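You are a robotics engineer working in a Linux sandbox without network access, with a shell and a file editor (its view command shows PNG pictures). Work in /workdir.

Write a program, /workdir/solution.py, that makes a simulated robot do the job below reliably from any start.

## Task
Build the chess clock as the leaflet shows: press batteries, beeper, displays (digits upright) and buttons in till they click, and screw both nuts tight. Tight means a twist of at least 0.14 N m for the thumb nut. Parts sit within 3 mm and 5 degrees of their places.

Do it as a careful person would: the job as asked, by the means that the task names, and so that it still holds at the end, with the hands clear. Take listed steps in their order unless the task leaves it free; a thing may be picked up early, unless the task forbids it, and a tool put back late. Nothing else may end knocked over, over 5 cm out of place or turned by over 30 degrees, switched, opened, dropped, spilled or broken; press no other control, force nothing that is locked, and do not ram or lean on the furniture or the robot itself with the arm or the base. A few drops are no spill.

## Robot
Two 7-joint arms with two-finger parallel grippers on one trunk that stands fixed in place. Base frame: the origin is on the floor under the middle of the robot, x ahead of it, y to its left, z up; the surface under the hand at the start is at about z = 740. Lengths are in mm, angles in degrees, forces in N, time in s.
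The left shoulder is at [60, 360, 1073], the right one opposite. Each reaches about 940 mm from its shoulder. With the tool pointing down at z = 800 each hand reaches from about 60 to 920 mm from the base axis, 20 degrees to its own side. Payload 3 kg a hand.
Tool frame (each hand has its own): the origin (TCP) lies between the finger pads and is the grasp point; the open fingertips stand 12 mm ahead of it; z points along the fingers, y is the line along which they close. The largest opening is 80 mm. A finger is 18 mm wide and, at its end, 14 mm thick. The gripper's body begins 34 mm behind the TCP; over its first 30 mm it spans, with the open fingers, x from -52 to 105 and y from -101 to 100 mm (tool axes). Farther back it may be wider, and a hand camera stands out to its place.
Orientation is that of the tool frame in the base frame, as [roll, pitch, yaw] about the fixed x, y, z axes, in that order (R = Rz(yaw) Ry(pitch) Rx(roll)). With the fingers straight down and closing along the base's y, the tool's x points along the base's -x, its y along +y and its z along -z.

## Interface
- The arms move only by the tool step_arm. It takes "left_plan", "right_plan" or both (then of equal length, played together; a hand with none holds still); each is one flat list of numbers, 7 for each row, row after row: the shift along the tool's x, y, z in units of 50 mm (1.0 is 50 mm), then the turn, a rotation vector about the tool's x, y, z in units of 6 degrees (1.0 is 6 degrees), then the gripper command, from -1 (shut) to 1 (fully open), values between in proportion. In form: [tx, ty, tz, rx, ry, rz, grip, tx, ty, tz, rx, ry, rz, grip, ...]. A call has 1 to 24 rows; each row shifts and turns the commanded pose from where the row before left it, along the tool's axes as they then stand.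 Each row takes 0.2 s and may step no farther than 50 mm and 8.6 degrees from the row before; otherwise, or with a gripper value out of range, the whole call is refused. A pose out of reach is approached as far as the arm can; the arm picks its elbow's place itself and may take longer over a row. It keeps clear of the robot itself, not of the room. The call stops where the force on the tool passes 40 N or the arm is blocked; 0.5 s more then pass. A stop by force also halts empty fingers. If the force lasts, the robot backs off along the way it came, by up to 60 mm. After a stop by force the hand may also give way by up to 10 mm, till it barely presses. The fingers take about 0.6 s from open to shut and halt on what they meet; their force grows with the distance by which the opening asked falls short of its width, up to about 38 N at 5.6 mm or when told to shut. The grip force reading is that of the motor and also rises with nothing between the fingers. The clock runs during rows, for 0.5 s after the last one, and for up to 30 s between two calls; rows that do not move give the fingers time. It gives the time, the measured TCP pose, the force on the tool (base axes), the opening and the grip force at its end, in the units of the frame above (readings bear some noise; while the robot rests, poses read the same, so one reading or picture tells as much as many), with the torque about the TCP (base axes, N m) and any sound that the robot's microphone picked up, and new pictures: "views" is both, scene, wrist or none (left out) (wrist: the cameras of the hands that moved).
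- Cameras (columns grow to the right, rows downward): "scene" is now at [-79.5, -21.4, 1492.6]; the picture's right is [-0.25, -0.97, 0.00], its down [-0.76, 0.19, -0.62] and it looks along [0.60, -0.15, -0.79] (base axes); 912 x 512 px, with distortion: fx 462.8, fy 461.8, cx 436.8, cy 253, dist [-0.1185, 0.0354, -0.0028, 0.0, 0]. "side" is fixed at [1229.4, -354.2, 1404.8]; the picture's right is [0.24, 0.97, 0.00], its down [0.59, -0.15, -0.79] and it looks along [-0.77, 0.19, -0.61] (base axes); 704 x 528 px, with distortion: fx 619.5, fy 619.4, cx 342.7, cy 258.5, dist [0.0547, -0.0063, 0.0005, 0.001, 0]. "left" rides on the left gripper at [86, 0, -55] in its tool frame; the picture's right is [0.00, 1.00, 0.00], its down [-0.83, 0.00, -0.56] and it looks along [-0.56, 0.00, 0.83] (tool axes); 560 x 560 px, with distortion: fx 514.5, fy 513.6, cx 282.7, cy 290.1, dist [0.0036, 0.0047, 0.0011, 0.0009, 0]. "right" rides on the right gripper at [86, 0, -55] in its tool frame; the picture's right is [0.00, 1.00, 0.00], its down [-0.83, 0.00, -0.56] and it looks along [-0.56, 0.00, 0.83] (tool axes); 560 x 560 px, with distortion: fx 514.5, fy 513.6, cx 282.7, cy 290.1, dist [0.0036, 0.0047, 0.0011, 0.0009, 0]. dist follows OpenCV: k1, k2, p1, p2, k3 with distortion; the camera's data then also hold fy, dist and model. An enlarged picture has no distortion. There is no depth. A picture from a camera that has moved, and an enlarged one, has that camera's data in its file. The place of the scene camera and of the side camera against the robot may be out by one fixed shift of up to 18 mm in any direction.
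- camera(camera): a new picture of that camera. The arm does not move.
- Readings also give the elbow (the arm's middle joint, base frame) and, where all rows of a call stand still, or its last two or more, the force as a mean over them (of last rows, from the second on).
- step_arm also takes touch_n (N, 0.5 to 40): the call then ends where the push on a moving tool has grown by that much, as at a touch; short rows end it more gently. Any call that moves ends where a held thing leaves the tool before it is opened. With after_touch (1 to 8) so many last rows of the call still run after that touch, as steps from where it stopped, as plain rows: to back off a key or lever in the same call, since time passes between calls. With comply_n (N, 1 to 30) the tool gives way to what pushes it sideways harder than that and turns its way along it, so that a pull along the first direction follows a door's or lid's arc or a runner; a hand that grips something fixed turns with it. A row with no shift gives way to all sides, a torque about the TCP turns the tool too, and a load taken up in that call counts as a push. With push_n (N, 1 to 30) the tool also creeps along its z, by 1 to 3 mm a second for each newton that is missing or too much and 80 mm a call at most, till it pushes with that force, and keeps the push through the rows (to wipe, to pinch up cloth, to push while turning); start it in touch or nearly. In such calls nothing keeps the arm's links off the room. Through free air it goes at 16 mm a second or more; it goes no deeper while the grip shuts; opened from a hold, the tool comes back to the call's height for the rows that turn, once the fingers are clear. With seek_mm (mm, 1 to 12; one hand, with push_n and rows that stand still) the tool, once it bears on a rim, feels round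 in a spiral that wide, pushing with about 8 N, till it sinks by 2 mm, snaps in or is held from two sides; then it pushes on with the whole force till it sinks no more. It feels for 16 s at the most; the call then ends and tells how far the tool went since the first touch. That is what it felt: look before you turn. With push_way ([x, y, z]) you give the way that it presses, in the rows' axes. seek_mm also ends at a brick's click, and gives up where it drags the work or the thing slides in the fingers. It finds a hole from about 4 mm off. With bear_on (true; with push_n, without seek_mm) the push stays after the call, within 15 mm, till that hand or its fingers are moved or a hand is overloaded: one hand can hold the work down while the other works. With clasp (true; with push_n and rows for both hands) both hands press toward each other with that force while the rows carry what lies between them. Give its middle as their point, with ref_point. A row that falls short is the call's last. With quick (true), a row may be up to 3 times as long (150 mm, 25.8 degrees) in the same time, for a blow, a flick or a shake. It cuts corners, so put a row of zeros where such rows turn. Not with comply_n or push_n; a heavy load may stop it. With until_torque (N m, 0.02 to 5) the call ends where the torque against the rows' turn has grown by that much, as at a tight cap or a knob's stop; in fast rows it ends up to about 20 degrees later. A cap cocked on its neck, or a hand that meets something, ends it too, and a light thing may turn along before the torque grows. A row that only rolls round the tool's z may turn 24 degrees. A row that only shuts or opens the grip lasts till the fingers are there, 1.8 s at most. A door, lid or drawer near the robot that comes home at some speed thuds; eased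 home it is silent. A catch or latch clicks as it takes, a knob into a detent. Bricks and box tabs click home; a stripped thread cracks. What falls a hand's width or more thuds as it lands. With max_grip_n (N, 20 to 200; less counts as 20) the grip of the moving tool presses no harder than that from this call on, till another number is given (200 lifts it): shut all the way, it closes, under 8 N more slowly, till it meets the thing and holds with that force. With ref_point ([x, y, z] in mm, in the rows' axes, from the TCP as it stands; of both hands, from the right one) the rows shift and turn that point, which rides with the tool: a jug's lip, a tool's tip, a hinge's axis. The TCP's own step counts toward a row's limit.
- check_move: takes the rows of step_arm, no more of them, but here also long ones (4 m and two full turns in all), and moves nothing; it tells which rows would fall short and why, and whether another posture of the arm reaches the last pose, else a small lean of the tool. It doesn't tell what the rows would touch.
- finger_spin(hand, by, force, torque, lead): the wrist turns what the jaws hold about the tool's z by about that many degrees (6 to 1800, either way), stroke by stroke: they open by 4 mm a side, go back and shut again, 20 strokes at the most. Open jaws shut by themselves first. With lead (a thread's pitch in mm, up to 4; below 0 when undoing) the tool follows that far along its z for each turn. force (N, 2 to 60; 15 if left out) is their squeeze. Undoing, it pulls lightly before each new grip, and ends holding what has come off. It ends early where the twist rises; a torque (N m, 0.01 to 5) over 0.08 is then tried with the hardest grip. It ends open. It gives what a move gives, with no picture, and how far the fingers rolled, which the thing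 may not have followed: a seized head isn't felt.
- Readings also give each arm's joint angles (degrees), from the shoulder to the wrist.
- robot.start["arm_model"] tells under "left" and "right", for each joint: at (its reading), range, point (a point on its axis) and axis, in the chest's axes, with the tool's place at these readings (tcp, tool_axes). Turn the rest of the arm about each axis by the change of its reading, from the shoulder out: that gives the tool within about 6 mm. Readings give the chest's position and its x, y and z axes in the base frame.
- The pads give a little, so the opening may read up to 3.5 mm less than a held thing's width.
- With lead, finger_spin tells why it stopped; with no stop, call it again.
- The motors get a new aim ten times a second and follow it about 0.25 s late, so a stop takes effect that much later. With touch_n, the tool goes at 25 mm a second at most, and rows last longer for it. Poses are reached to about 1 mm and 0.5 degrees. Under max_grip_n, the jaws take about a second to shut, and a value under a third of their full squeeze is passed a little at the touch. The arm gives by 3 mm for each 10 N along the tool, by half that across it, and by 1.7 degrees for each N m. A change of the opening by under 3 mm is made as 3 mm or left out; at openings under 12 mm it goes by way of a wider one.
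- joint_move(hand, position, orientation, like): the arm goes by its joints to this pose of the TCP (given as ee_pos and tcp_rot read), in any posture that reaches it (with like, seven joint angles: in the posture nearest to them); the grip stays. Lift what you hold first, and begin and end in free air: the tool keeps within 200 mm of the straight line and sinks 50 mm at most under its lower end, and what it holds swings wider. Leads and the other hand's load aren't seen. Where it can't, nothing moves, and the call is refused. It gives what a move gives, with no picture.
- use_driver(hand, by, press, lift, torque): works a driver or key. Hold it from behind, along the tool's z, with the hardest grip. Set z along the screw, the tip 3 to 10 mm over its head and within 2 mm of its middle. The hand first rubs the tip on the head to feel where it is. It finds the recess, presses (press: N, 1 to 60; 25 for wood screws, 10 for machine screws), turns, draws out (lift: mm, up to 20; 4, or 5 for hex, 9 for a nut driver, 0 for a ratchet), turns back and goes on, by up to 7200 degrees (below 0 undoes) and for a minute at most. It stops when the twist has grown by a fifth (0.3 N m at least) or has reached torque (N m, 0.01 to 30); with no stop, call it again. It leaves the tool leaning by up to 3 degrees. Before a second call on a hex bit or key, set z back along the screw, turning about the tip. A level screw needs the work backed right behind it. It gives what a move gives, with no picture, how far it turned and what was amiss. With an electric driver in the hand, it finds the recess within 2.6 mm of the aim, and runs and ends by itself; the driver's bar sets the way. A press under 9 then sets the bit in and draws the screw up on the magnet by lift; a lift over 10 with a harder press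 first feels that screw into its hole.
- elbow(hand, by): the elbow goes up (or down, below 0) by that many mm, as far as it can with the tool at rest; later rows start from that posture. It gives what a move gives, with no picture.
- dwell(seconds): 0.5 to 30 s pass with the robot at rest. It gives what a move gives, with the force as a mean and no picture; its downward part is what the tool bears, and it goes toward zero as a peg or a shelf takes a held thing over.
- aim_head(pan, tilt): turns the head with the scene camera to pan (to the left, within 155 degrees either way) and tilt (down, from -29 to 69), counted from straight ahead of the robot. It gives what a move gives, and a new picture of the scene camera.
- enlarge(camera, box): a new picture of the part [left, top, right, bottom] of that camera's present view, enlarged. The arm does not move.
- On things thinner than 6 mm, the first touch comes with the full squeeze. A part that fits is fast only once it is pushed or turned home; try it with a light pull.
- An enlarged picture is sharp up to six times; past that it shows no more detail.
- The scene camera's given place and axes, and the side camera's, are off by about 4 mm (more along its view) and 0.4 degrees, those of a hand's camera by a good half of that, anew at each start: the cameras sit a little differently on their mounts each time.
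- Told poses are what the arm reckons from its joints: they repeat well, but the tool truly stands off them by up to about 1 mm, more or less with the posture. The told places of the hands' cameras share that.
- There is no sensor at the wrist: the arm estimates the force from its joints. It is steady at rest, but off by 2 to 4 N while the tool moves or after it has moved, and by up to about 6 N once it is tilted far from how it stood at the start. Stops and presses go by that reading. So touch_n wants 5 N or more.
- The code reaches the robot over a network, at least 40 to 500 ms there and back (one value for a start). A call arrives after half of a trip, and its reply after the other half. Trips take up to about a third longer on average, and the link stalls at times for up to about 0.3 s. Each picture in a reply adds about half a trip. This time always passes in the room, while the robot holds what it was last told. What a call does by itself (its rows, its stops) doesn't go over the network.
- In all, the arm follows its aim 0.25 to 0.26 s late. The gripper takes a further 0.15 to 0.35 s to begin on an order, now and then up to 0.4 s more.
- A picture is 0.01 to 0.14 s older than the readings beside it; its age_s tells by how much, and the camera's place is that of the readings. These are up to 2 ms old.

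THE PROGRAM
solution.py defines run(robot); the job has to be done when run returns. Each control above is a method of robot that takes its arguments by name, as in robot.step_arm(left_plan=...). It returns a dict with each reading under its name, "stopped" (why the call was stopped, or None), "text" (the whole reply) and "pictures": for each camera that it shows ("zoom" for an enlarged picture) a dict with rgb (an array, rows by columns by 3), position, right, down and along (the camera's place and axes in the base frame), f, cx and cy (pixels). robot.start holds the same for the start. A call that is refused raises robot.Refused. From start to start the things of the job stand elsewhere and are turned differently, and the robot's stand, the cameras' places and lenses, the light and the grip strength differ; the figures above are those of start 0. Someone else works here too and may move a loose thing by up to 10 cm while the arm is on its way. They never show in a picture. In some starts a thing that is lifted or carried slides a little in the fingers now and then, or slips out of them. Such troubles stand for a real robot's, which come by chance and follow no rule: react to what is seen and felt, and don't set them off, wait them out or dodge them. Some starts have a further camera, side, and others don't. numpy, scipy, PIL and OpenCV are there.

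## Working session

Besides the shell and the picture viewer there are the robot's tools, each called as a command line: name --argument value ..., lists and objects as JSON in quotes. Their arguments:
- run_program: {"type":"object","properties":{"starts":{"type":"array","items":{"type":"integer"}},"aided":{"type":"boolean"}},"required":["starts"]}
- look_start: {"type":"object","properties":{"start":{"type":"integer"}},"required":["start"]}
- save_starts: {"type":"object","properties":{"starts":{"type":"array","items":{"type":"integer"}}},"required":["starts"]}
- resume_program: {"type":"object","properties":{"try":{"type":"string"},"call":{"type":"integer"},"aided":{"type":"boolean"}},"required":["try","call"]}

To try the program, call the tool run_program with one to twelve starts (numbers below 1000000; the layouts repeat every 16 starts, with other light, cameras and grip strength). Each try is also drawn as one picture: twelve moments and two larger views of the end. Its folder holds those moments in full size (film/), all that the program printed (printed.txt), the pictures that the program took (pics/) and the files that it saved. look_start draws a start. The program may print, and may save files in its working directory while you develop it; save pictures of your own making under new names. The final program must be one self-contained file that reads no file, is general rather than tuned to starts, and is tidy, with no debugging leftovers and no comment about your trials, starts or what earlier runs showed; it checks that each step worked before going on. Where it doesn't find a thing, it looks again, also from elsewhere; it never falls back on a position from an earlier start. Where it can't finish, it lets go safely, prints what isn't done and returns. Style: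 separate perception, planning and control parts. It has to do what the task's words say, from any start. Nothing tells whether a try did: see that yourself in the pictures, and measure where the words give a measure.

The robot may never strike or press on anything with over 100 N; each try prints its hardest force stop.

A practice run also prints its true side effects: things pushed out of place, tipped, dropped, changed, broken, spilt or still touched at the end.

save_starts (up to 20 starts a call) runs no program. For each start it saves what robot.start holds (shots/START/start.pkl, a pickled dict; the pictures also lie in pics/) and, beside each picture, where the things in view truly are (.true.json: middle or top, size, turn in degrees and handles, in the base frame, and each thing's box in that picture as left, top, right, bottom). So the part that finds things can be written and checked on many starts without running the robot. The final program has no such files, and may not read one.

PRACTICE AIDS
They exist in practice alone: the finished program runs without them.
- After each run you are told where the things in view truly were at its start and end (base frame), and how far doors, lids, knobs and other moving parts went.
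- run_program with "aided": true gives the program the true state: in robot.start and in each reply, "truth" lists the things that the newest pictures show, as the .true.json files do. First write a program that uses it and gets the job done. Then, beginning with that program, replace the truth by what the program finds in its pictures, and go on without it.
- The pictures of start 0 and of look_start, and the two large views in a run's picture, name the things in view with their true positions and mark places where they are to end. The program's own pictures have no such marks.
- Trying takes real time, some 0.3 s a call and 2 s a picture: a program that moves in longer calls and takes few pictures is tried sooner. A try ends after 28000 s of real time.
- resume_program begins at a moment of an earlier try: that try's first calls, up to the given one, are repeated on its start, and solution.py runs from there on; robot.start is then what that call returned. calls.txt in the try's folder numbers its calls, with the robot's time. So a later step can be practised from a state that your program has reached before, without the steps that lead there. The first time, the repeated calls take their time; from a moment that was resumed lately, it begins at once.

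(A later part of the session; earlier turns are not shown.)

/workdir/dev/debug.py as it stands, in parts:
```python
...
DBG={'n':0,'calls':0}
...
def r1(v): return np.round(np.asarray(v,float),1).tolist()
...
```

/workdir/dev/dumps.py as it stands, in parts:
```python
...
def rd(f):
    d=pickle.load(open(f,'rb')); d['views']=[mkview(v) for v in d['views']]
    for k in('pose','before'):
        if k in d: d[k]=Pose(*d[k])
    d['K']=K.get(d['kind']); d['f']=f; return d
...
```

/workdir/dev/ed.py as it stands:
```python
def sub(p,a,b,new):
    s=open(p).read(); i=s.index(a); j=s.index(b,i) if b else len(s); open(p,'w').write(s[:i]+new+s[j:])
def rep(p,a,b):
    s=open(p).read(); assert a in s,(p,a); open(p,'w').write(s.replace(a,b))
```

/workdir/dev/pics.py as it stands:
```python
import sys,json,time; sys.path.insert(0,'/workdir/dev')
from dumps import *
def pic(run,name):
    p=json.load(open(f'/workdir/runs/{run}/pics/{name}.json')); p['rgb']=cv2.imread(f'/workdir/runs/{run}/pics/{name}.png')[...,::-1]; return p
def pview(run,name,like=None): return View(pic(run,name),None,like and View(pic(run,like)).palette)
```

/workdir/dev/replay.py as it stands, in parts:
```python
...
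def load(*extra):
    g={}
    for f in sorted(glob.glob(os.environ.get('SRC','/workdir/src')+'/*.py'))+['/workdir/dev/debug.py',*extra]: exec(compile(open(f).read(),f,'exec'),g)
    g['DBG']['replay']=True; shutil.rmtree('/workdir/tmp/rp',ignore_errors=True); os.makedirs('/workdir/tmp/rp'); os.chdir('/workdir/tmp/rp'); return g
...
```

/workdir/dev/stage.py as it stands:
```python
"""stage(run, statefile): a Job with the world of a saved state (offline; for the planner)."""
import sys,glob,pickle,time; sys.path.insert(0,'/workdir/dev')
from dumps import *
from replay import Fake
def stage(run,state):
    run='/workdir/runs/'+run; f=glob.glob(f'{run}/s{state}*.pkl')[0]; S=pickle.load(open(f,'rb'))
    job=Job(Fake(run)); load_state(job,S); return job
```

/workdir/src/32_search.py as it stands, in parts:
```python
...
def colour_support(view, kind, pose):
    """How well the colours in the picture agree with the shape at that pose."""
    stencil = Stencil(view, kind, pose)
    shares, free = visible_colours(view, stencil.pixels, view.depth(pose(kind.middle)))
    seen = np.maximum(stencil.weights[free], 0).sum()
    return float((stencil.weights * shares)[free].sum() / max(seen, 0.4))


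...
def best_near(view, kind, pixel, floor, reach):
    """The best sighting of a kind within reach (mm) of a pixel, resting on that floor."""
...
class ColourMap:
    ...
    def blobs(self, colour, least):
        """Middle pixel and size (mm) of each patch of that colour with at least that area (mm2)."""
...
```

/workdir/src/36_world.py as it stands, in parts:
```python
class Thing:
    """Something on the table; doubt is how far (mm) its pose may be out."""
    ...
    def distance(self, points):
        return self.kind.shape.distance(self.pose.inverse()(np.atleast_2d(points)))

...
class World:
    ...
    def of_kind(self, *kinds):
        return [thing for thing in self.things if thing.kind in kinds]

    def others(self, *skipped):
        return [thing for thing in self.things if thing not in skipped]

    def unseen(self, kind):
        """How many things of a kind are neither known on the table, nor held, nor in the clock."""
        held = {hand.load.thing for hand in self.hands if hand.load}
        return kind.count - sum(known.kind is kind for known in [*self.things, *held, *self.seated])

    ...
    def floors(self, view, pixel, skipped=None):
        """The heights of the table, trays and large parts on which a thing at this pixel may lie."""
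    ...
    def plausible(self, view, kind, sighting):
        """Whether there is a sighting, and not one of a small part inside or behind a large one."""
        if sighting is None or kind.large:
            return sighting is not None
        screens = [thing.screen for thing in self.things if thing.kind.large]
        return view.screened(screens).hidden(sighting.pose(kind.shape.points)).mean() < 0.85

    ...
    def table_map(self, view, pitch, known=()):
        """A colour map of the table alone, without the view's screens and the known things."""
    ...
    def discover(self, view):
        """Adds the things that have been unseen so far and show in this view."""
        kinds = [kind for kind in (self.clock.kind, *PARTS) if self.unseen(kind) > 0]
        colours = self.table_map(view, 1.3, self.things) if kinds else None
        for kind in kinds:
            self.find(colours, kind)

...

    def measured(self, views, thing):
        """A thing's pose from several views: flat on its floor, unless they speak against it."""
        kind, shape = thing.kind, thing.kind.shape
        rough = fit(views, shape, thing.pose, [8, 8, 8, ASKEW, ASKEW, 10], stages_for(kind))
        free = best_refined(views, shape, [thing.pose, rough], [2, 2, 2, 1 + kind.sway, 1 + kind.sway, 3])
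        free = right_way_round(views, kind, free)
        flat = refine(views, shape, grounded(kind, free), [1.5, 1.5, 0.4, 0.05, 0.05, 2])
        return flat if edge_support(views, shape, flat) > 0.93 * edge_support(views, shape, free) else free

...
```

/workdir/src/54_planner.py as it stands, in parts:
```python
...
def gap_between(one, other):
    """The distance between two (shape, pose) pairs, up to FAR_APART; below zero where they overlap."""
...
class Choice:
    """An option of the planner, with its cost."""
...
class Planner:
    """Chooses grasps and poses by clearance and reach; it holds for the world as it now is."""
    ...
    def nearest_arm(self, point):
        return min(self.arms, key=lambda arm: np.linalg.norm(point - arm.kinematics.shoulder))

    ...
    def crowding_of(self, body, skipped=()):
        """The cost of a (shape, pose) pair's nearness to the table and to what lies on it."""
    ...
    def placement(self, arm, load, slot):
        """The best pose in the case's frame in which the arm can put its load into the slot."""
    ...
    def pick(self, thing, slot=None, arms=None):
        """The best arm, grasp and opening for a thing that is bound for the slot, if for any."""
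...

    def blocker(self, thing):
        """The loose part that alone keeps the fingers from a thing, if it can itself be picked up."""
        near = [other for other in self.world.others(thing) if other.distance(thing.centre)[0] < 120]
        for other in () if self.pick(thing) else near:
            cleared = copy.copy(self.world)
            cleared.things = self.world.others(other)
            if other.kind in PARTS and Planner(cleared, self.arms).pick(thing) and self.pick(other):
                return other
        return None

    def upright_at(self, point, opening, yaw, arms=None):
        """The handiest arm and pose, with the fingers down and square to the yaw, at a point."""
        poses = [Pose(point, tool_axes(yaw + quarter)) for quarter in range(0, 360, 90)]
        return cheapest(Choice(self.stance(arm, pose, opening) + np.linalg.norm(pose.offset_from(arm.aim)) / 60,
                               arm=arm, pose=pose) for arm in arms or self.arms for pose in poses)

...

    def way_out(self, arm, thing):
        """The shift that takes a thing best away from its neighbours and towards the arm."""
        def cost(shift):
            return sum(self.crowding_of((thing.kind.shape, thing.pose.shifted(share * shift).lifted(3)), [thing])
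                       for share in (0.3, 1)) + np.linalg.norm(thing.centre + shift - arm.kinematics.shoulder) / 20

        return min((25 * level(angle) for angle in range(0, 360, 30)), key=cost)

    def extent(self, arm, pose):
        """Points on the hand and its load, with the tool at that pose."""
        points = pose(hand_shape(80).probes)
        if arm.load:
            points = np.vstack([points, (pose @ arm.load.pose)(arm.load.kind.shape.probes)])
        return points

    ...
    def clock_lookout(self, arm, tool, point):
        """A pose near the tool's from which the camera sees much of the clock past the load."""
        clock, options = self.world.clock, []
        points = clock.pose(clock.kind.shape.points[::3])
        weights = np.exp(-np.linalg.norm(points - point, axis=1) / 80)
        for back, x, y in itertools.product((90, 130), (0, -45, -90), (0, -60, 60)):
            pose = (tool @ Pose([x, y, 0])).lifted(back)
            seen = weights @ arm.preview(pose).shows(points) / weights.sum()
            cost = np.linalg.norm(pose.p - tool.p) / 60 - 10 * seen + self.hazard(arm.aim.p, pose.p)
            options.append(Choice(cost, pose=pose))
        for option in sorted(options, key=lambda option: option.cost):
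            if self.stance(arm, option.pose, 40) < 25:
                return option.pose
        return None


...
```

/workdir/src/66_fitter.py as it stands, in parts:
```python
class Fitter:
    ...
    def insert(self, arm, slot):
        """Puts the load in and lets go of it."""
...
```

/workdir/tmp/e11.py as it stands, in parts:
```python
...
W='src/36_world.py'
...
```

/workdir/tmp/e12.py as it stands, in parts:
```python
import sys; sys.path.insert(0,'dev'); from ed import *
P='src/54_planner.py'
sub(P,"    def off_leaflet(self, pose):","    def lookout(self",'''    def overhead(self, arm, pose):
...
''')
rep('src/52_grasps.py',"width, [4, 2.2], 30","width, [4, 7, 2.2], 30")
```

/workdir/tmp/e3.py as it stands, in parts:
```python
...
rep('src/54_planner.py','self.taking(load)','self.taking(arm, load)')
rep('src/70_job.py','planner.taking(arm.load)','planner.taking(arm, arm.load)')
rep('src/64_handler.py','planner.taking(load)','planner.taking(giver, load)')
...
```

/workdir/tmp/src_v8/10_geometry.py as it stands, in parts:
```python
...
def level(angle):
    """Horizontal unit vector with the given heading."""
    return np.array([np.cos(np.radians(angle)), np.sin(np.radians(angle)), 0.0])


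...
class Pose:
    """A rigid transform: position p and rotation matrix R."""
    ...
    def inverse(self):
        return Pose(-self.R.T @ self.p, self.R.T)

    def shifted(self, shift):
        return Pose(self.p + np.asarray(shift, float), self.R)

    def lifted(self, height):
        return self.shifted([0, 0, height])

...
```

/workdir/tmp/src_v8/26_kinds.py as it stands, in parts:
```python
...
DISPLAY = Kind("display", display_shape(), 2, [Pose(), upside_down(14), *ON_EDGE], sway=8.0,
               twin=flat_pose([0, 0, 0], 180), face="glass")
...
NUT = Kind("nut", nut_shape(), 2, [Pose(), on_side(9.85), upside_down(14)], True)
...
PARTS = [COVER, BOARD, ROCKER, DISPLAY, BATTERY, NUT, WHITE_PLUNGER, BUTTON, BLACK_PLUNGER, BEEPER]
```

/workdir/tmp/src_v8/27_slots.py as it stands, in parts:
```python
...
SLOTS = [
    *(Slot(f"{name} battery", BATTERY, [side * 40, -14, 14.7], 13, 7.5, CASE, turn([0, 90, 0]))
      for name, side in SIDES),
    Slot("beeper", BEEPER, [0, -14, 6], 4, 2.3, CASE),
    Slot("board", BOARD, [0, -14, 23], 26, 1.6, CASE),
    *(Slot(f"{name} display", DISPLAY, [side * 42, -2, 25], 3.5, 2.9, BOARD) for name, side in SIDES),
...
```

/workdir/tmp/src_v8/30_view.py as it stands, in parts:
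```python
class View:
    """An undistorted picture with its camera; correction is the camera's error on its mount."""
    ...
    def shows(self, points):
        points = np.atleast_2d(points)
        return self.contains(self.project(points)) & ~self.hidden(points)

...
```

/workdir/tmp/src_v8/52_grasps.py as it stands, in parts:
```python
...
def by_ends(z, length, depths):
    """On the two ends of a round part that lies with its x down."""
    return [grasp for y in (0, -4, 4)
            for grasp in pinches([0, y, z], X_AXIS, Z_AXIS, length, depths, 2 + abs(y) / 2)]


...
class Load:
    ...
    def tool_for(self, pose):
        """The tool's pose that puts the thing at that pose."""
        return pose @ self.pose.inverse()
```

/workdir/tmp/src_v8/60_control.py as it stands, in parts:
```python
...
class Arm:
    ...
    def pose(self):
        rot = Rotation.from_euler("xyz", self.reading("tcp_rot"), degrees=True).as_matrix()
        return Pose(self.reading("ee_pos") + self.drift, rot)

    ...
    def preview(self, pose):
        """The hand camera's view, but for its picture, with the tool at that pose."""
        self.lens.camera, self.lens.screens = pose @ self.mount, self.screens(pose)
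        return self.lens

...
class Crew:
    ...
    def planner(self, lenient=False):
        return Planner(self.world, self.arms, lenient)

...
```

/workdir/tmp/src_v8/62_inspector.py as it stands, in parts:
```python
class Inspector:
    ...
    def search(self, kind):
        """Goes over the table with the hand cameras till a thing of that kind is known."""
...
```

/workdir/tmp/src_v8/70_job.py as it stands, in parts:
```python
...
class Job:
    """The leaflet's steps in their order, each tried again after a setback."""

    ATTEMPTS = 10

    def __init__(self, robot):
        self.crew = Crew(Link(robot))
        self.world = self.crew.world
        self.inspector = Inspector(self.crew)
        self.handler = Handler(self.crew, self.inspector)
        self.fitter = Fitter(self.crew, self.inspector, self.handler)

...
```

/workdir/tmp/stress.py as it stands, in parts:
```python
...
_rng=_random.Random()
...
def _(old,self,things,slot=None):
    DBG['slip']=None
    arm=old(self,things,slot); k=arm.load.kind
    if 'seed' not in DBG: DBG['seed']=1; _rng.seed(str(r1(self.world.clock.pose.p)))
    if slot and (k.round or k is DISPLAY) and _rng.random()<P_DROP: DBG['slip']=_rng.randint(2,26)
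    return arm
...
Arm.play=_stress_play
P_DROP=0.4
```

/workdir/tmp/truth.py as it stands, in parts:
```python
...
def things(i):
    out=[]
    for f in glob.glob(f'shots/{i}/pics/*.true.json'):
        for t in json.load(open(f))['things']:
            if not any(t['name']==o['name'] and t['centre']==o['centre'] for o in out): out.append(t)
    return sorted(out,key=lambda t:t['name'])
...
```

```bash
cd /workdir; sleep 240; diff tmp/sv_old.txt tmp/sv_new.txt | cut -c1-170; python - <<'E'
import sys; sys.path.insert(0,'dev')
from ed import *
P='src/54_planner.py'
sub(P,'    def blocker(self, thing):','    def upright_at','''    def without(self, thing):
        """A planner for the world as it would be without that thing."""
        cleared = copy.copy(self.world)
        cleared.things = self.world.others(thing)
        return Planner(cleared, self.arms)

    def blocker(self, thing):
        """The loose part that alone keeps the fingers from a thing, if it can itself be picked up."""
        near = [other for other in self.world.others(thing) if other.distance(thing.centre)[0] < 120]
        for other in () if self.pick(thing) else near:
            if other.kind in PARTS and self.without(other).pick(thing) and self.pick(other):
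                return other
        return None

''')
sub(P,'    def way_out(self, arm, thing):','    def extent','''    def way_out(self, arm, thing):
        """A shift that takes a thing from its neighbours and towards the arm, if possible to where a grasp fits."""
        options = []
        for length, angle in itertools.product((14, 28), range(0, 360, 30)):
            shift = length * level(self.world.clock.pose.yaw + angle)
            way = [(thing.kind.shape, thing.pose.shifted(share * shift).lifted(3)) for share in (0.4, 1)]
            reach = np.linalg.norm(thing.centre + shift - arm.kinematics.shoulder)
            options.append(Choice(sum(self.crowding_of(body, [thing]) for body in way) + reach / 20, shift=shift))
        shifts = [option.shift for option in sorted(options, key=lambda option: option.cost)[:6]]
        moved = [Thing(thing.kind, thing.pose.shifted(shift), thing.doubt) for shift in shifts]
        return next((shift for shift, there in zip(shifts, moved) if self.without(thing).pick(there)), shifts[0])

''')
E
cat > tmp/wo.py <<'E'
import sys; sys.path.insert(0,'/workdir/dev')
from stage import *
for run,st,d in (('049_start118','0112','0332'),('049_start121','0083','0219'),('049_start121','0083','0311'),('049_start122','0423','0627'),('049_start122','0423','0703'),('049_start127','0645','0801'),('049_start116','00','0275')):
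    if st=='00': st=sorted(glob.glob(f'/workdir/runs/{run}/s0*.pkl'))[-1].split('/')[-1][1:5]
    job=stage(run,st); W=job.world; D=rd(f'/workdir/runs/{run}/d{d}_m.pkl')
    W.things=[t for t in W.things if t.kind is not D['K']]
    t=Thing(D['K'],D['pose'],0.5); W.things.append(t); W.clock.doubt=0.5
    L=W.clock.pose.inverse()
    t0=time.time(); P=job.crew.planner(); pk=P.pick(t); t1=time.time()
    arm=P.nearest_arm(t.centre); s=job.crew.planner(True).way_out(arm,t); t2=time.time()
    pk2=P.without(t).pick(Thing(t.kind,t.pose.shifted(s),0.5))
    print(run,d,t.kind.name,'at',r1(L(t.centre)),'axis',np.round((L@t.pose).R[:,2],2),'pick',pk and round(pk.cost),'shift',r1(L.R@s),'then',pk2 and round(pk2.cost),'t %.1f %.1f'%(t1-t0,t2-t1))
E
python tmp/wo.py
```

```text
11,12c11
< 049_start124/d0228 miss display[614, 69, 775]; #911,6,-92
< 049_start124/d0488 miss display[616, 71, 787]; miss display[614, 70, 773]; #911,6,-92
---
> 049_start124/d0488 miss display[614, 70, 773]; #911,6,-92
19c18
< 70 surveys, time max 40.4
---
> 70 surveys, time max 38.1
049_start118 0332 battery at [20.2, 16.0, 23.2] axis [-0.71 -0.62  0.33] pick 20 shift [14.0, -24.2, 0.0] then 14 t 0.4 0.4
049_start121 0219 battery at [42.1, -37.2, 13.7] axis [ 1.    0.01 -0.  ] pick None shift [0.0, -28.0, -0.0] then 5 t 1.6 3.2
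049_start121 0311 battery at [36.0, -37.5, 14.2] axis [1.   0.01 0.  ] pick None shift [0.0, -28.0, -0.0] then 5 t 1.8 3.9
049_start122 0627 button at [46.2, -60.4, 6.3] axis [ 0.95  0.32 -0.  ] pick None shift [-14.0, -24.2, -0.0] then 5 t 0.6 0.2
049_start122 0703 button at [-25.2, 26.9, 12.5] axis [-0.25 -0.97 -0.  ] pick None shift [-14.0, -0.0, 0.0] then None t 1.7 10.0
049_start127 0801 button at [71.6, 37.0, 10.9] axis [-1.   -0.03  0.03] pick None shift [28.0, 0.0, -0.0] then 1 t 1.1 0.1
049_start116 0275 battery at [13.2, 21.9, 23.9] axis [-0.62 -0.78  0.08] pick None shift [14.0, -24.2, -0.0] then 6 t 2.7 0.2
```

```bash
cd /workdir; python - <<'E'
import sys; sys.path.insert(0,'dev')
from ed import *
P='src/54_planner.py'
sub(P,'    def way_out(self, arm, thing):','    def extent','''    def way_out(self, arm, thing):
        """A shift that takes a thing from its neighbours and towards the arm, if possible to where a grasp fits."""
        def gap(shift):
            body = thing.kind.shape, thing.pose.shifted(shift).lifted(3)
            return min(gap_between(body, other.screen) for other in self.world.others(thing))

        options, present = [], gap(np.zeros(3))
        for length, angle in itertools.product((14, 28), range(0, 360, 30)):
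            shift = length * level(self.world.clock.pose.yaw + angle)
            gaps = [gap(share * shift) for share in (0.3, 0.65, 1)]
            reach = np.linalg.norm(thing.centre + shift - arm.kinematics.shoulder)
            if min(gaps) > present - 1.5:
                options.append(Choice(reach / 20 - gaps[-1], shift=shift))
        shifts = [option.shift for option in sorted(options, key=lambda option: option.cost)[:6]]
        for shift in shifts:
            if self.without(thing).pick(Thing(thing.kind, thing.pose.shifted(shift), thing.doubt)):
                return shift
        return shifts[0] if shifts else np.zeros(3)

''')
E
python tmp/wo.py
cat > tmp/nut.py <<'E'
import sys; sys.path.insert(0,'/workdir/dev')
from stage import *
from pics import *
run='049_start119'; st=sorted(glob.glob(f'/workdir/runs/{run}/s0*.pkl')+glob.glob(f'/workdir/runs/{run}/s1*.pkl'))[-1].split('/')[-1][1:5]
job=stage(run,st); W=job.world; W.things=[t for t in W.things if t.kind is not NUT]
a=job.crew.arms[0]
v=View(pic(run,'1109_left'),a.correction,a.palette); print(W.unseen(NUT))
C=W.table_map(v,1.3,W.things); print(C.blobs('brass',0.06*NUT.span**2))
for px,size in C.blobs('brass',0.06*NUT.span**2):
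    for f in W.floors(v,px):
        s=best_near(v,NUT,px,f,0.3*NUT.span); print(px,f,s and (s.score,r1(s.pose.p),s.pose.tilt,W.plausible(v,NUT,s),colour_support(v,NUT,s.pose)))
W.discover(v); print([r1(t.centre) for t in W.of_kind(NUT)])
E
python tmp/nut.py
```

```text
049_start118 0332 battery at [20.2, 16.0, 23.2] axis [-0.71 -0.62  0.33] pick 20 shift [14.0, -24.2, 0.0] then 14 t 0.4 0.5
049_start121 0219 battery at [42.1, -37.2, 13.7] axis [ 1.    0.01 -0.  ] pick None shift [-28.0, 0.0, -0.0] then None t 1.8 3.7
049_start121 0311 battery at [36.0, -37.5, 14.2] axis [1.   0.01 0.  ] pick None shift [-28.0, 0.0, -0.0] then None t 2.0 3.8
049_start122 0627 button at [46.2, -60.4, 6.3] axis [ 0.95  0.32 -0.  ] pick None shift [-14.0, -24.2, -0.0] then 5 t 0.6 0.2
049_start122 0703 button at [-25.2, 26.9, 12.5] axis [-0.25 -0.97 -0.  ] pick None shift [-14.0, -0.0, 0.0] then None t 1.7 10.3
049_start127 0801 button at [71.6, 37.0, 10.9] axis [-1.   -0.03  0.03] pick None shift [0.0, 28.0, 0.0] then 5 t 1.1 0.2
049_start116 0275 battery at [13.2, 21.9, 23.9] axis [-0.62 -0.78  0.08] pick None shift [-7.0, -12.1, 0.0] then 14 t 2.9 0.5
1
[(array([295.41644407, 336.77236323]), np.float64(20.80815641723924))]
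[295.41644407 336.77236323] 740.0 (0.5871298696417377, [625.8, -22.5, 749.8], 90.03131567432656, np.False_, 0.7553328275680542)
[295.41644407 336.77236323] 781.0 (0.5907227684397722, [627.5, -19.8, 790.9], 90.0111353596441, np.True_, 0.7419354915618896)
[939]  discovered nut [633.4, -15.9, 790.9] 90
[[633.4, -15.9, 790.9]]
```

```bash
cd /workdir; python - <<'E'
import sys; sys.path.insert(0,'dev')
from ed import *
rep('src/52_grasps.py','for y in (0, -4, 4)','for y in (0, -2, 2, -4, 4)')
E
cat >> tmp/wo.py <<'E'
    if '127' in run:
        for sh in (0,8,18,28): print([(o.kind.name,round(gap_between((t.kind.shape,t.pose.shifted(W.clock.pose.R[:,1]*sh).lifted(3)),o.screen),1)) for o in W.others(t) if o is W.clock])
E
python tmp/wo.py; sed -n 95,135p src/20_shape.py
```

```text
049_start118 0332 battery at [20.2, 16.0, 23.2] axis [-0.71 -0.62  0.33] pick 20 shift [14.0, -24.2, 0.0] then 14 t 0.4 0.5
049_start121 0219 battery at [42.1, -37.2, 13.7] axis [ 1.    0.01 -0.  ] pick None shift [-28.0, 0.0, -0.0] then 14 t 1.7 0.5
049_start121 0311 battery at [36.0, -37.5, 14.2] axis [1.   0.01 0.  ] pick None shift [-28.0, 0.0, -0.0] then 11 t 1.9 0.5
049_start122 0627 button at [46.2, -60.4, 6.3] axis [ 0.95  0.32 -0.  ] pick None shift [-14.0, -24.2, -0.0] then 5 t 0.7 0.2
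049_start122 0703 button at [-25.2, 26.9, 12.5] axis [-0.25 -0.97 -0.  ] pick None shift [-14.0, -0.0, 0.0] then None t 1.8 9.9
049_start127 0801 button at [71.6, 37.0, 10.9] axis [-1.   -0.03  0.03] pick None shift [0.0, 28.0, 0.0] then 5 t 1.2 0.2
[('clock', np.float64(-0.8))]
[('clock', np.float64(-1.4))]
[('clock', np.float64(-1.4))]
[('clock', np.float64(8.3))]
049_start116 0275 battery at [13.2, 21.9, 23.9] axis [-0.62 -0.78  0.08] pick None shift [-7.0, -12.1, 0.0] then 14 t 2.6 0.5
        boxes = list(zip(other.boxes, other.box_colours))
        for (x, y, radius, low, high), colour in zip(other.rods, other.rod_colours):
            if pose.tilt < 10:
                self.rod(*pose([x, y, 0])[:2], radius, low + pose.p[2], high + pose.p[2], colour)
            else:
                half = 0.8 * radius
                boxes.append((np.array([[x - half, y - half, low], [x + half, y + half, high]]), colour))
        for corners, colour in boxes:
            middle, size = pose(corners.mean(0)), np.abs(pose.R.round()) @ (corners[1] - corners[0])
            self.box(*middle[:2], *size[:2], middle[2] - size[2] / 2, middle[2] + size[2] / 2, colour)
        if pose.tilt < 10:
            self.flanks += [(*pose([x, y, 0])[:2], (r0, z0 + pose.p[2]), (r1, z1 + pose.p[2]))
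                            for x, y, (r0, z0), (r1, z1) in other.flanks]

    def probes(self):
        """Points on the edges and corners, for measuring gaps."""
        corners = [list(itertools.product(*box.T)) for box in self.boxes]
        rims = [[x, y, z] + radius * level(angle) for x, y, radius, *heights in self.rods
                for z in heights for angle in range(0, 360, 45)]
        return np.vstack([self.points[::2], *corners, *rims])

    def bounds(self):
        """The lowest and highest corner of a box round the whole shape."""
        x, y, radius, low, high = self.rods.T
        corners = np.vstack([*self.boxes, np.c_[x - radius, y - radius, low],
                             np.c_[x + radius, y + radius, high]])
        return corners.min(0), corners.max(0)

    @property
    def corners(self):
        return np.array(list(itertools.product(*zip(*self.bounds))))

    def edges(self, eye):
        """Points and tangents of all edges and of the flanks' outlines, and how far rounding shifts each."""
        across = unit(np.cross(self.tangents, self.points - eye))
        facing = (across * self.fillets).sum(1, keepdims=True)
        radius = np.linalg.norm(self.fillets, axis=1, keepdims=True) / np.sqrt(2)
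        shifts = np.where(np.abs(facing) > radius, self.fillets - np.sign(facing) * radius * across, 0.3 * self.fillets)
        points, tangents = [self.points], [self.tangents]
```

```bash
cd /workdir; python - <<'E'
import sys; sys.path.insert(0,'dev')
from ed import *
rep('src/54_planner.py','if min(gaps) > present - 1.5:','if min(gaps) > min(present, 1.5) - 0.5:')
rep('src/70_job.py','ATTEMPTS = 10','ATTEMPTS = 12')
rep('tmp/stress.py','if slot and (k.round or k is DISPLAY) and _rng.random()<P_DROP: DBG[\'slip\']=_rng.randint(2,26)','if slot and _rng.random()<P_DROP: DBG[\'slip\']=_rng.randint(2,17)')
rep('tmp/stress.py','P_DROP=0.4','P_DROP=0.25')
E
python tmp/wo.py | cut -c1-150 | head -7; cat tmp/first.py; cat dev/mk.sh; cat > tmp/lk.py <<'E'
import sys; sys.path.insert(0,'/workdir/dev')
from stage import *
import re
for run in ('047_start64','047_start87','047_start79'):
  N=open(f'/workdir/runs/{run}/notes.txt').read().split('\n')
  for f in sorted(glob.glob(f'/workdir/runs/{run}/s*_above_*.pkl')):
    st=f.split('/')[-1][1:5]; job=stage(run,st); W=job.world; arm=next(a for a in job.crew.arms if a.load)
    slot=next(s for s in SLOTS if s.name==f.split('above_')[1][:-4].replace('_',' '))
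    m=[l for l in N if ' measured ' in l and int(l[1:l.index(']')])<int(st)][-1]; p=np.array(eval(re.search(r'measured [a-z ]+(\[.*?\])',m)[1]))
    P=job.crew.planner(); pl=P.placement(arm,arm.load,slot)
    if not pl: continue
    tool=arm.load.tool_for(W.clock.pose@pl.pose); arm.aim=Pose(p+[0,0,40],tool.R); pt=W.clock.pose(pl.pose.p); out=[]
    pts=W.clock.pose(W.clock.kind.shape.points[::3]); w=np.exp(-np.linalg.norm(pts-pt,axis=1)/80)
    for hz in (0,1):
        P=job.crew.planner(); real=P.hazard
        if not hz: P.hazard=lambda a,b:0
        lo=P.clock_lookout(arm,tool,pt); o=tool.inverse()(lo.p)
        out.append(f"{[int(round(v)) for v in o]} seen {w@arm.preview(lo).shows(pts)/w.sum():.2f} hz {real(arm.aim.p,lo.p):.1f}")
    print(run[4:],slot.name,' | '.join(out))
E
python tmp/lk.py
```

```text
049_start118 0332 battery at [20.2, 16.0, 23.2] axis [-0.71 -0.62  0.33] pick 20 shift [14.0, -24.2, 0.0] then 14 t 0.5 0.5
049_start121 0219 battery at [42.1, -37.2, 13.7] axis [ 1.    0.01 -0.  ] pick None shift [-28.0, 0.0, -0.0] then 14 t 1.8 0.5
049_start121 0311 battery at [36.0, -37.5, 14.2] axis [1.   0.01 0.  ] pick None shift [-28.0, 0.0, -0.0] then 11 t 1.7 0.5
049_start122 0627 button at [46.2, -60.4, 6.3] axis [ 0.95  0.32 -0.  ] pick None shift [-14.0, -24.2, -0.0] then 5 t 0.8 0.3
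049_start122 0703 button at [-25.2, 26.9, 12.5] axis [-0.25 -0.97 -0.  ] pick None shift [-14.0, -0.0, 0.0] then None t 2.0 11.8
049_start127 0801 button at [71.6, 37.0, 10.9] axis [-1.   -0.03  0.03] pick None shift [28.0, 0.0, -0.0] then 1 t 1.4 0.1
[('clock', np.float64(-0.8))]
FIRST=0
#!/bin/bash
# usage: mk.sh extra.py  -> solution.py = src + extra
cd /workdir; cat src/*.py "$@" > solution.pyTraceback (most recent call last):
  File "/workdir/tmp/lk.py", line 9, in <module>
    m=[l for l in N if ' measured ' in l and int(l[1:l.index(']')])<int(st)][-1]; p=np.array(eval(re.search(r'measured [a-z ]+(\[.*?\])',m)[1]))
                                                     ~~~~~~~^^^^^
ValueError: substring not found
```

```bash
cd /workdir; sed -i "s/if ' measured ' in l and/if l[:1]=='[' and ' measured ' in l and/" tmp/lk.py; python tmp/lk.py
```

```text
start64 left battery [-1, 0, -90] seen 0.87 hz 4.0 | [-1, 60, -130] seen 0.94 hz 2.1
start64 right battery [-3, 0, -90] seen 0.79 hz 4.0 | [-3, 60, -90] seen 0.73 hz 2.1
start64 beeper [1, 0, -90] seen 0.94 hz 3.8 | [1, 60, -90] seen 0.88 hz 1.7
start64 board [-2, 0, -90] seen 1.00 hz 4.5 | [-2, 0, -90] seen 1.00 hz 4.5
start64 left display [-17, 0, -88] seen 0.73 hz 5.5 | [-17, -60, -88] seen 0.66 hz 1.9
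start64 right display [19, -60, -88] seen 0.90 hz 2.3 | [19, -60, -88] seen 0.90 hz 2.3
start64 button 1 [-1, 0, -90] seen 0.87 hz 5.2 | [-2, 60, -130] seen 0.95 hz 5.0
start64 button 2 [0, 0, -90] seen 0.96 hz 4.4 | [0, 60, -90] seen 0.92 hz 3.4
start64 button 3 [-1, 0, -90] seen 0.95 hz 5.9 | [-1, -60, -90] seen 0.91 hz 3.8
start64 cover [-1, -60, -90] seen 0.15 hz 4.5 | [-1, 60, -90] seen 0.00 hz 0.9
start64 left nut [0, 0, -90] seen 0.98 hz 2.0 | [0, 0, -90] seen 0.98 hz 2.0
start64 right nut [1, 0, -90] seen 0.64 hz 4.4 | [1, 60, -90] seen 0.63 hz 2.7
start64 white plunger [-45, 0, -90] seen 0.97 hz 5.1 | [0, 60, -130] seen 0.93 hz 0.0
start64 black plunger [0, 0, -90] seen 0.81 hz 3.5 | [0, 60, -130] seen 0.64 hz 0.0
start87 left battery [-1, 0, -90] seen 0.87 hz 4.2 | [-1, 60, -130] seen 0.96 hz 1.7
start87 right battery [0, 0, -90] seen 0.80 hz 3.9 | [0, 60, -90] seen 0.75 hz 1.7
start87 beeper [0, 0, -90] seen 0.94 hz 4.2 | [0, 60, -90] seen 0.89 hz 1.7
start87 board [0, 0, -90] seen 1.00 hz 3.6 | [0, 0, -90] seen 1.00 hz 3.6
start87 left display [-28, 0, -127] seen 0.97 hz 6.3 | [-19, 60, -88] seen 0.92 hz 3.4
start87 right display [-19, 0, -88] seen 0.69 hz 3.9 | [-19, 60, -88] seen 0.65 hz 1.5
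start87 button 1 [-1, 60, -90] seen 0.93 hz 2.5 | [-1, 60, -90] seen 0.93 hz 2.5
start87 button 2 [0, 0, -90] seen 0.96 hz 6.8 | [0, 60, -90] seen 0.93 hz 4.7
start87 button 3 [-1, 0, -90] seen 0.97 hz 2.1 | [-1, 60, -130] seen 0.88 hz 0.0
start87 button 4 [0, 0, -90] seen 0.87 hz 3.2 | [0, -60, -130] seen 0.83 hz 0.0
start87 rocker bar [-1, 0, -90] seen 0.77 hz 4.6 | [-1, 0, -90] seen 0.77 hz 4.6
start87 cover [0, -60, -90] seen 0.13 hz 3.0 | [0, -60, -90] seen 0.13 hz 3.0
start87 left nut [-45, 0, -90] seen 1.00 hz 8.7 | [0, -60, -90] seen 0.95 hz 3.5
start87 right nut [0, 60, -90] seen 0.89 hz 3.9 | [0, 0, -90] seen 0.80 hz 2.3
start87 white plunger [-19, -60, -88] seen 0.70 hz 5.0 | [-19, -60, -88] seen 0.70 hz 5.0
start87 black plunger [1, -60, -90] seen 1.00 hz 5.0 | [1, 60, -130] seen 0.78 hz 0.0
start79 left battery [0, 0, -90] seen 0.82 hz 5.6 | [0, 60, -130] seen 0.71 hz 3.1
start79 right battery [1, -60, -130] seen 0.95 hz 4.4 | [1, 60, -130] seen 0.90 hz 0.4
start79 beeper [1, 0, -90] seen 0.94 hz 3.0 | [1, 60, -90] seen 0.81 hz 0.0
start79 board [-45, 0, -90] seen 0.89 hz 4.9 | [0, 0, -130] seen 0.90 hz 3.4
start79 left display [-18, 60, -127] seen 0.97 hz 4.9 | [18, -60, -88] seen 0.90 hz 1.8
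start79 right display [18, 60, -88] seen 0.82 hz 5.6 | [18, -60, -88] seen 0.81 hz 1.4
start79 button 1 [0, 0, -90] seen 0.96 hz 4.7 | [-45, 1, -130] seen 0.98 hz 2.7
start79 button 2 [0, 0, -90] seen 0.97 hz 5.7 | [0, 60, -90] seen 0.93 hz 3.9
start79 button 3 [0, 0, -90] seen 0.97 hz 2.8 | [1, 60, -130] seen 0.88 hz 0.0
start79 button 4 [18, 0, -88] seen 0.99 hz 3.2 | [26, 60, -127] seen 0.90 hz 0.3
start79 rocker bar [1, 0, -90] seen 0.80 hz 2.3 | [1, 0, -90] seen 0.80 hz 2.3
start79 cover [0, 60, -90] seen 0.13 hz 4.0 | [0, -60, -90] seen 0.00 hz 0.0
start79 left nut [1, -60, -90] seen 0.90 hz 5.3 | [1, -60, -90] seen 0.90 hz 5.3
start79 right nut [0, -60, -90] seen 1.00 hz 2.8 | [0, -60, -90] seen 1.00 hz 2.8
start79 white plunger [0, 60, -90] seen 1.00 hz 3.4 | [0, 60, -90] seen 1.00 hz 3.4
start79 black plunger [0, 1, -90] seen 0.98 hz 2.7 | [0, 61, -130] seen 0.87 hz 0.0
```

```bash
cd /workdir; python - <<'E'
import sys; sys.path.insert(0,'dev')
from ed import *
rep('src/54_planner.py','itertools.product((90, 130), (0, -45, -90), (0, -60, 60)):','itertools.product((90, 130), (0, -45, -90), (0, -60, 60, -100, 100)):')
E
python tmp/lk.py | cut -d'|' -f2 | paste - - - | head -20;  python tmp/lk.py | grep -E "cover|board"; python dev/m.py 400 1600 runs/047_start64/o07[89]*_t.jpg runs/047_start79/o0*_h_cover.jpg; ls runs/047_start64/o07[89]*_t.jpg
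```

```text
 [-1, 100, -130] seen 0.79 hz 0.0	 [-3, 60, -90] seen 0.73 hz 2.1	 [1, 60, -90] seen 0.88 hz 1.7
 [-2, 100, -130] seen 0.75 hz 0.0	 [-17, -60, -88] seen 0.66 hz 1.9	 [28, -100, -127] seen 0.86 hz 0.0
 [-2, 60, -130] seen 0.95 hz 5.0	 [0, 60, -90] seen 0.92 hz 3.4	 [-1, -60, -90] seen 0.91 hz 3.8
 [-1, -100, -90] seen 0.65 hz 3.2	 [0, 0, -90] seen 0.98 hz 2.0	 [1, 60, -90] seen 0.63 hz 2.7
 [0, 60, -130] seen 0.93 hz 0.0	 [0, 60, -130] seen 0.64 hz 0.0	 [-1, 100, -130] seen 0.84 hz 0.0
 [0, 60, -90] seen 0.75 hz 1.7	 [0, 60, -90] seen 0.89 hz 1.7	 [0, 100, -130] seen 0.78 hz 0.0
 [-19, 60, -88] seen 0.92 hz 3.4	 [-19, 60, -88] seen 0.65 hz 1.5	 [-1, 60, -90] seen 0.93 hz 2.5
 [0, 60, -90] seen 0.93 hz 4.7	 [-1, 60, -130] seen 0.88 hz 0.0	 [0, -60, -130] seen 0.83 hz 0.0
 [-1, -100, -90] seen 0.76 hz 0.0	 [0, -100, -90] seen 0.56 hz 0.0	 [0, -100, -130] seen 0.94 hz 2.3
 [0, 0, -90] seen 0.80 hz 2.3	 [-19, -60, -88] seen 0.70 hz 5.0	 [1, 60, -130] seen 0.78 hz 0.0
 [0, 60, -130] seen 0.71 hz 3.1	 [1, 60, -130] seen 0.90 hz 0.4	 [1, 60, -90] seen 0.81 hz 0.0
 [0, 0, -130] seen 0.90 hz 3.4	 [27, -100, -127] seen 0.89 hz 0.0	 [18, -60, -88] seen 0.81 hz 1.4
 [-45, 1, -130] seen 0.98 hz 2.7	 [0, 60, -90] seen 0.93 hz 3.9	 [1, 60, -130] seen 0.88 hz 0.0
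 [26, 60, -127] seen 0.90 hz 0.3	 [1, 0, -90] seen 0.80 hz 2.3	 [0, 100, -90] seen 0.64 hz 4.0
 [1, -100, -90] seen 0.87 hz 4.2	 [0, -60, -90] seen 1.00 hz 2.8	 [0, 60, -90] seen 1.00 hz 3.4
 [0, 61, -130] seen 0.87 hz 0.0		
start64 board [-2, 0, -90] seen 1.00 hz 4.5 | [-2, 100, -130] seen 0.75 hz 0.0
start64 cover [-1, -100, -90] seen 0.65 hz 3.2 | [-1, -100, -90] seen 0.65 hz 3.2
start87 board [0, 0, -90] seen 1.00 hz 3.6 | [0, 100, -130] seen 0.78 hz 0.0
start87 cover [0, -100, -90] seen 0.56 hz 0.0 | [0, -100, -90] seen 0.56 hz 0.0
start79 board [-45, 0, -90] seen 0.89 hz 4.9 | [0, 0, -130] seen 0.90 hz 3.4
start79 cover [0, 100, -90] seen 0.64 hz 4.0 | [0, 100, -90] seen 0.64 hz 4.0
runs/047_start64/o0789_t.jpg
runs/047_start64/o0792_t.jpg
```

View /workdir/tmp/a.png

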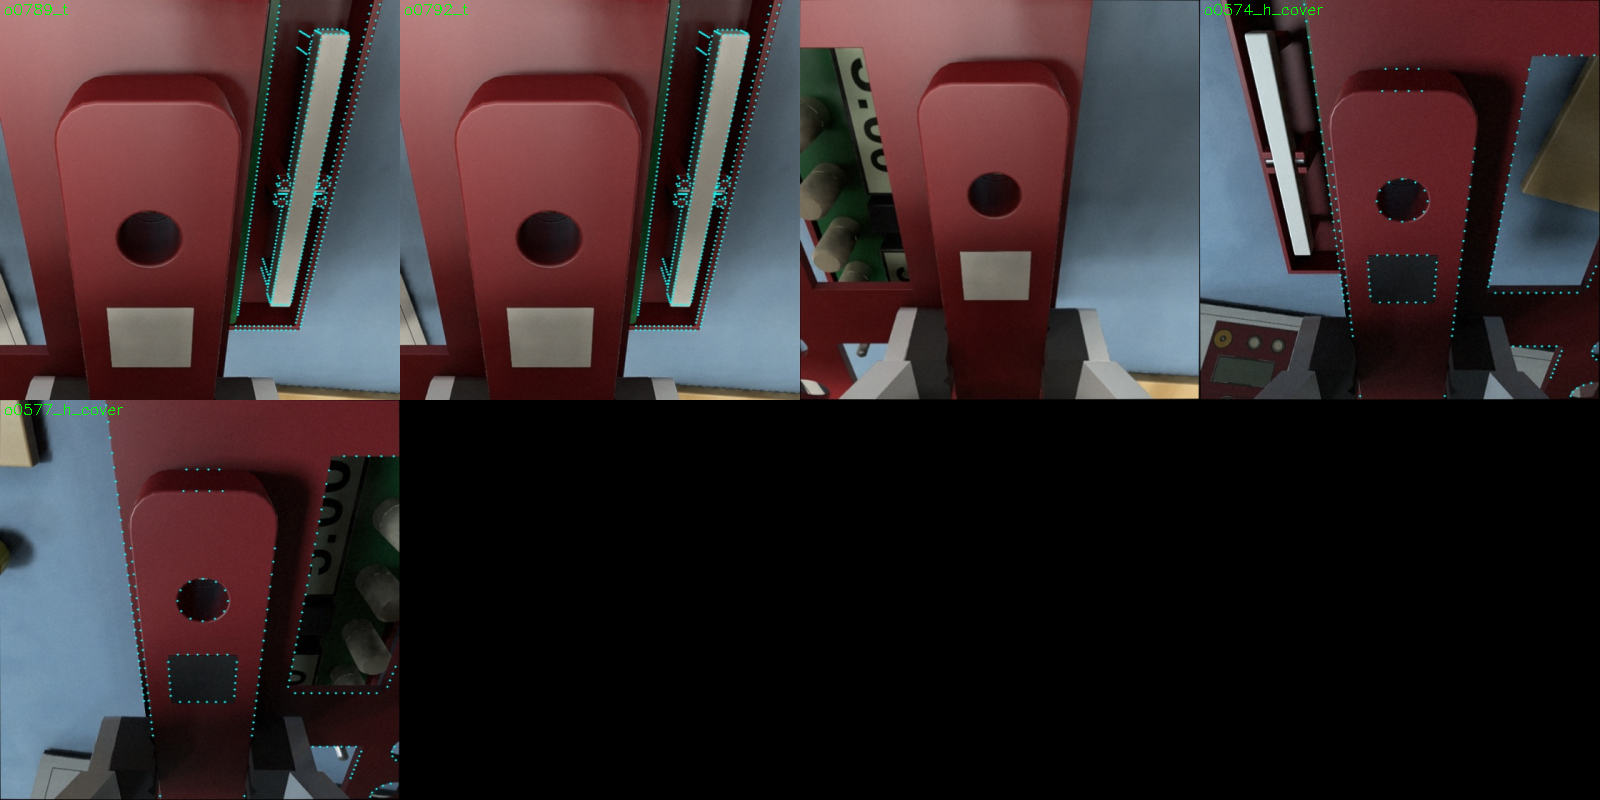

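```bash
cd /workdir; dev/mk.sh dev/debug.py tmp/first.py tmp/stress.py; python -c "import ast;ast.parse(open('solution.py').read())"; df -h /workdir | tail -1; du -sh runs
```

```text
/dev/vda        252G   25G   57G  31% /
23G	runs
```

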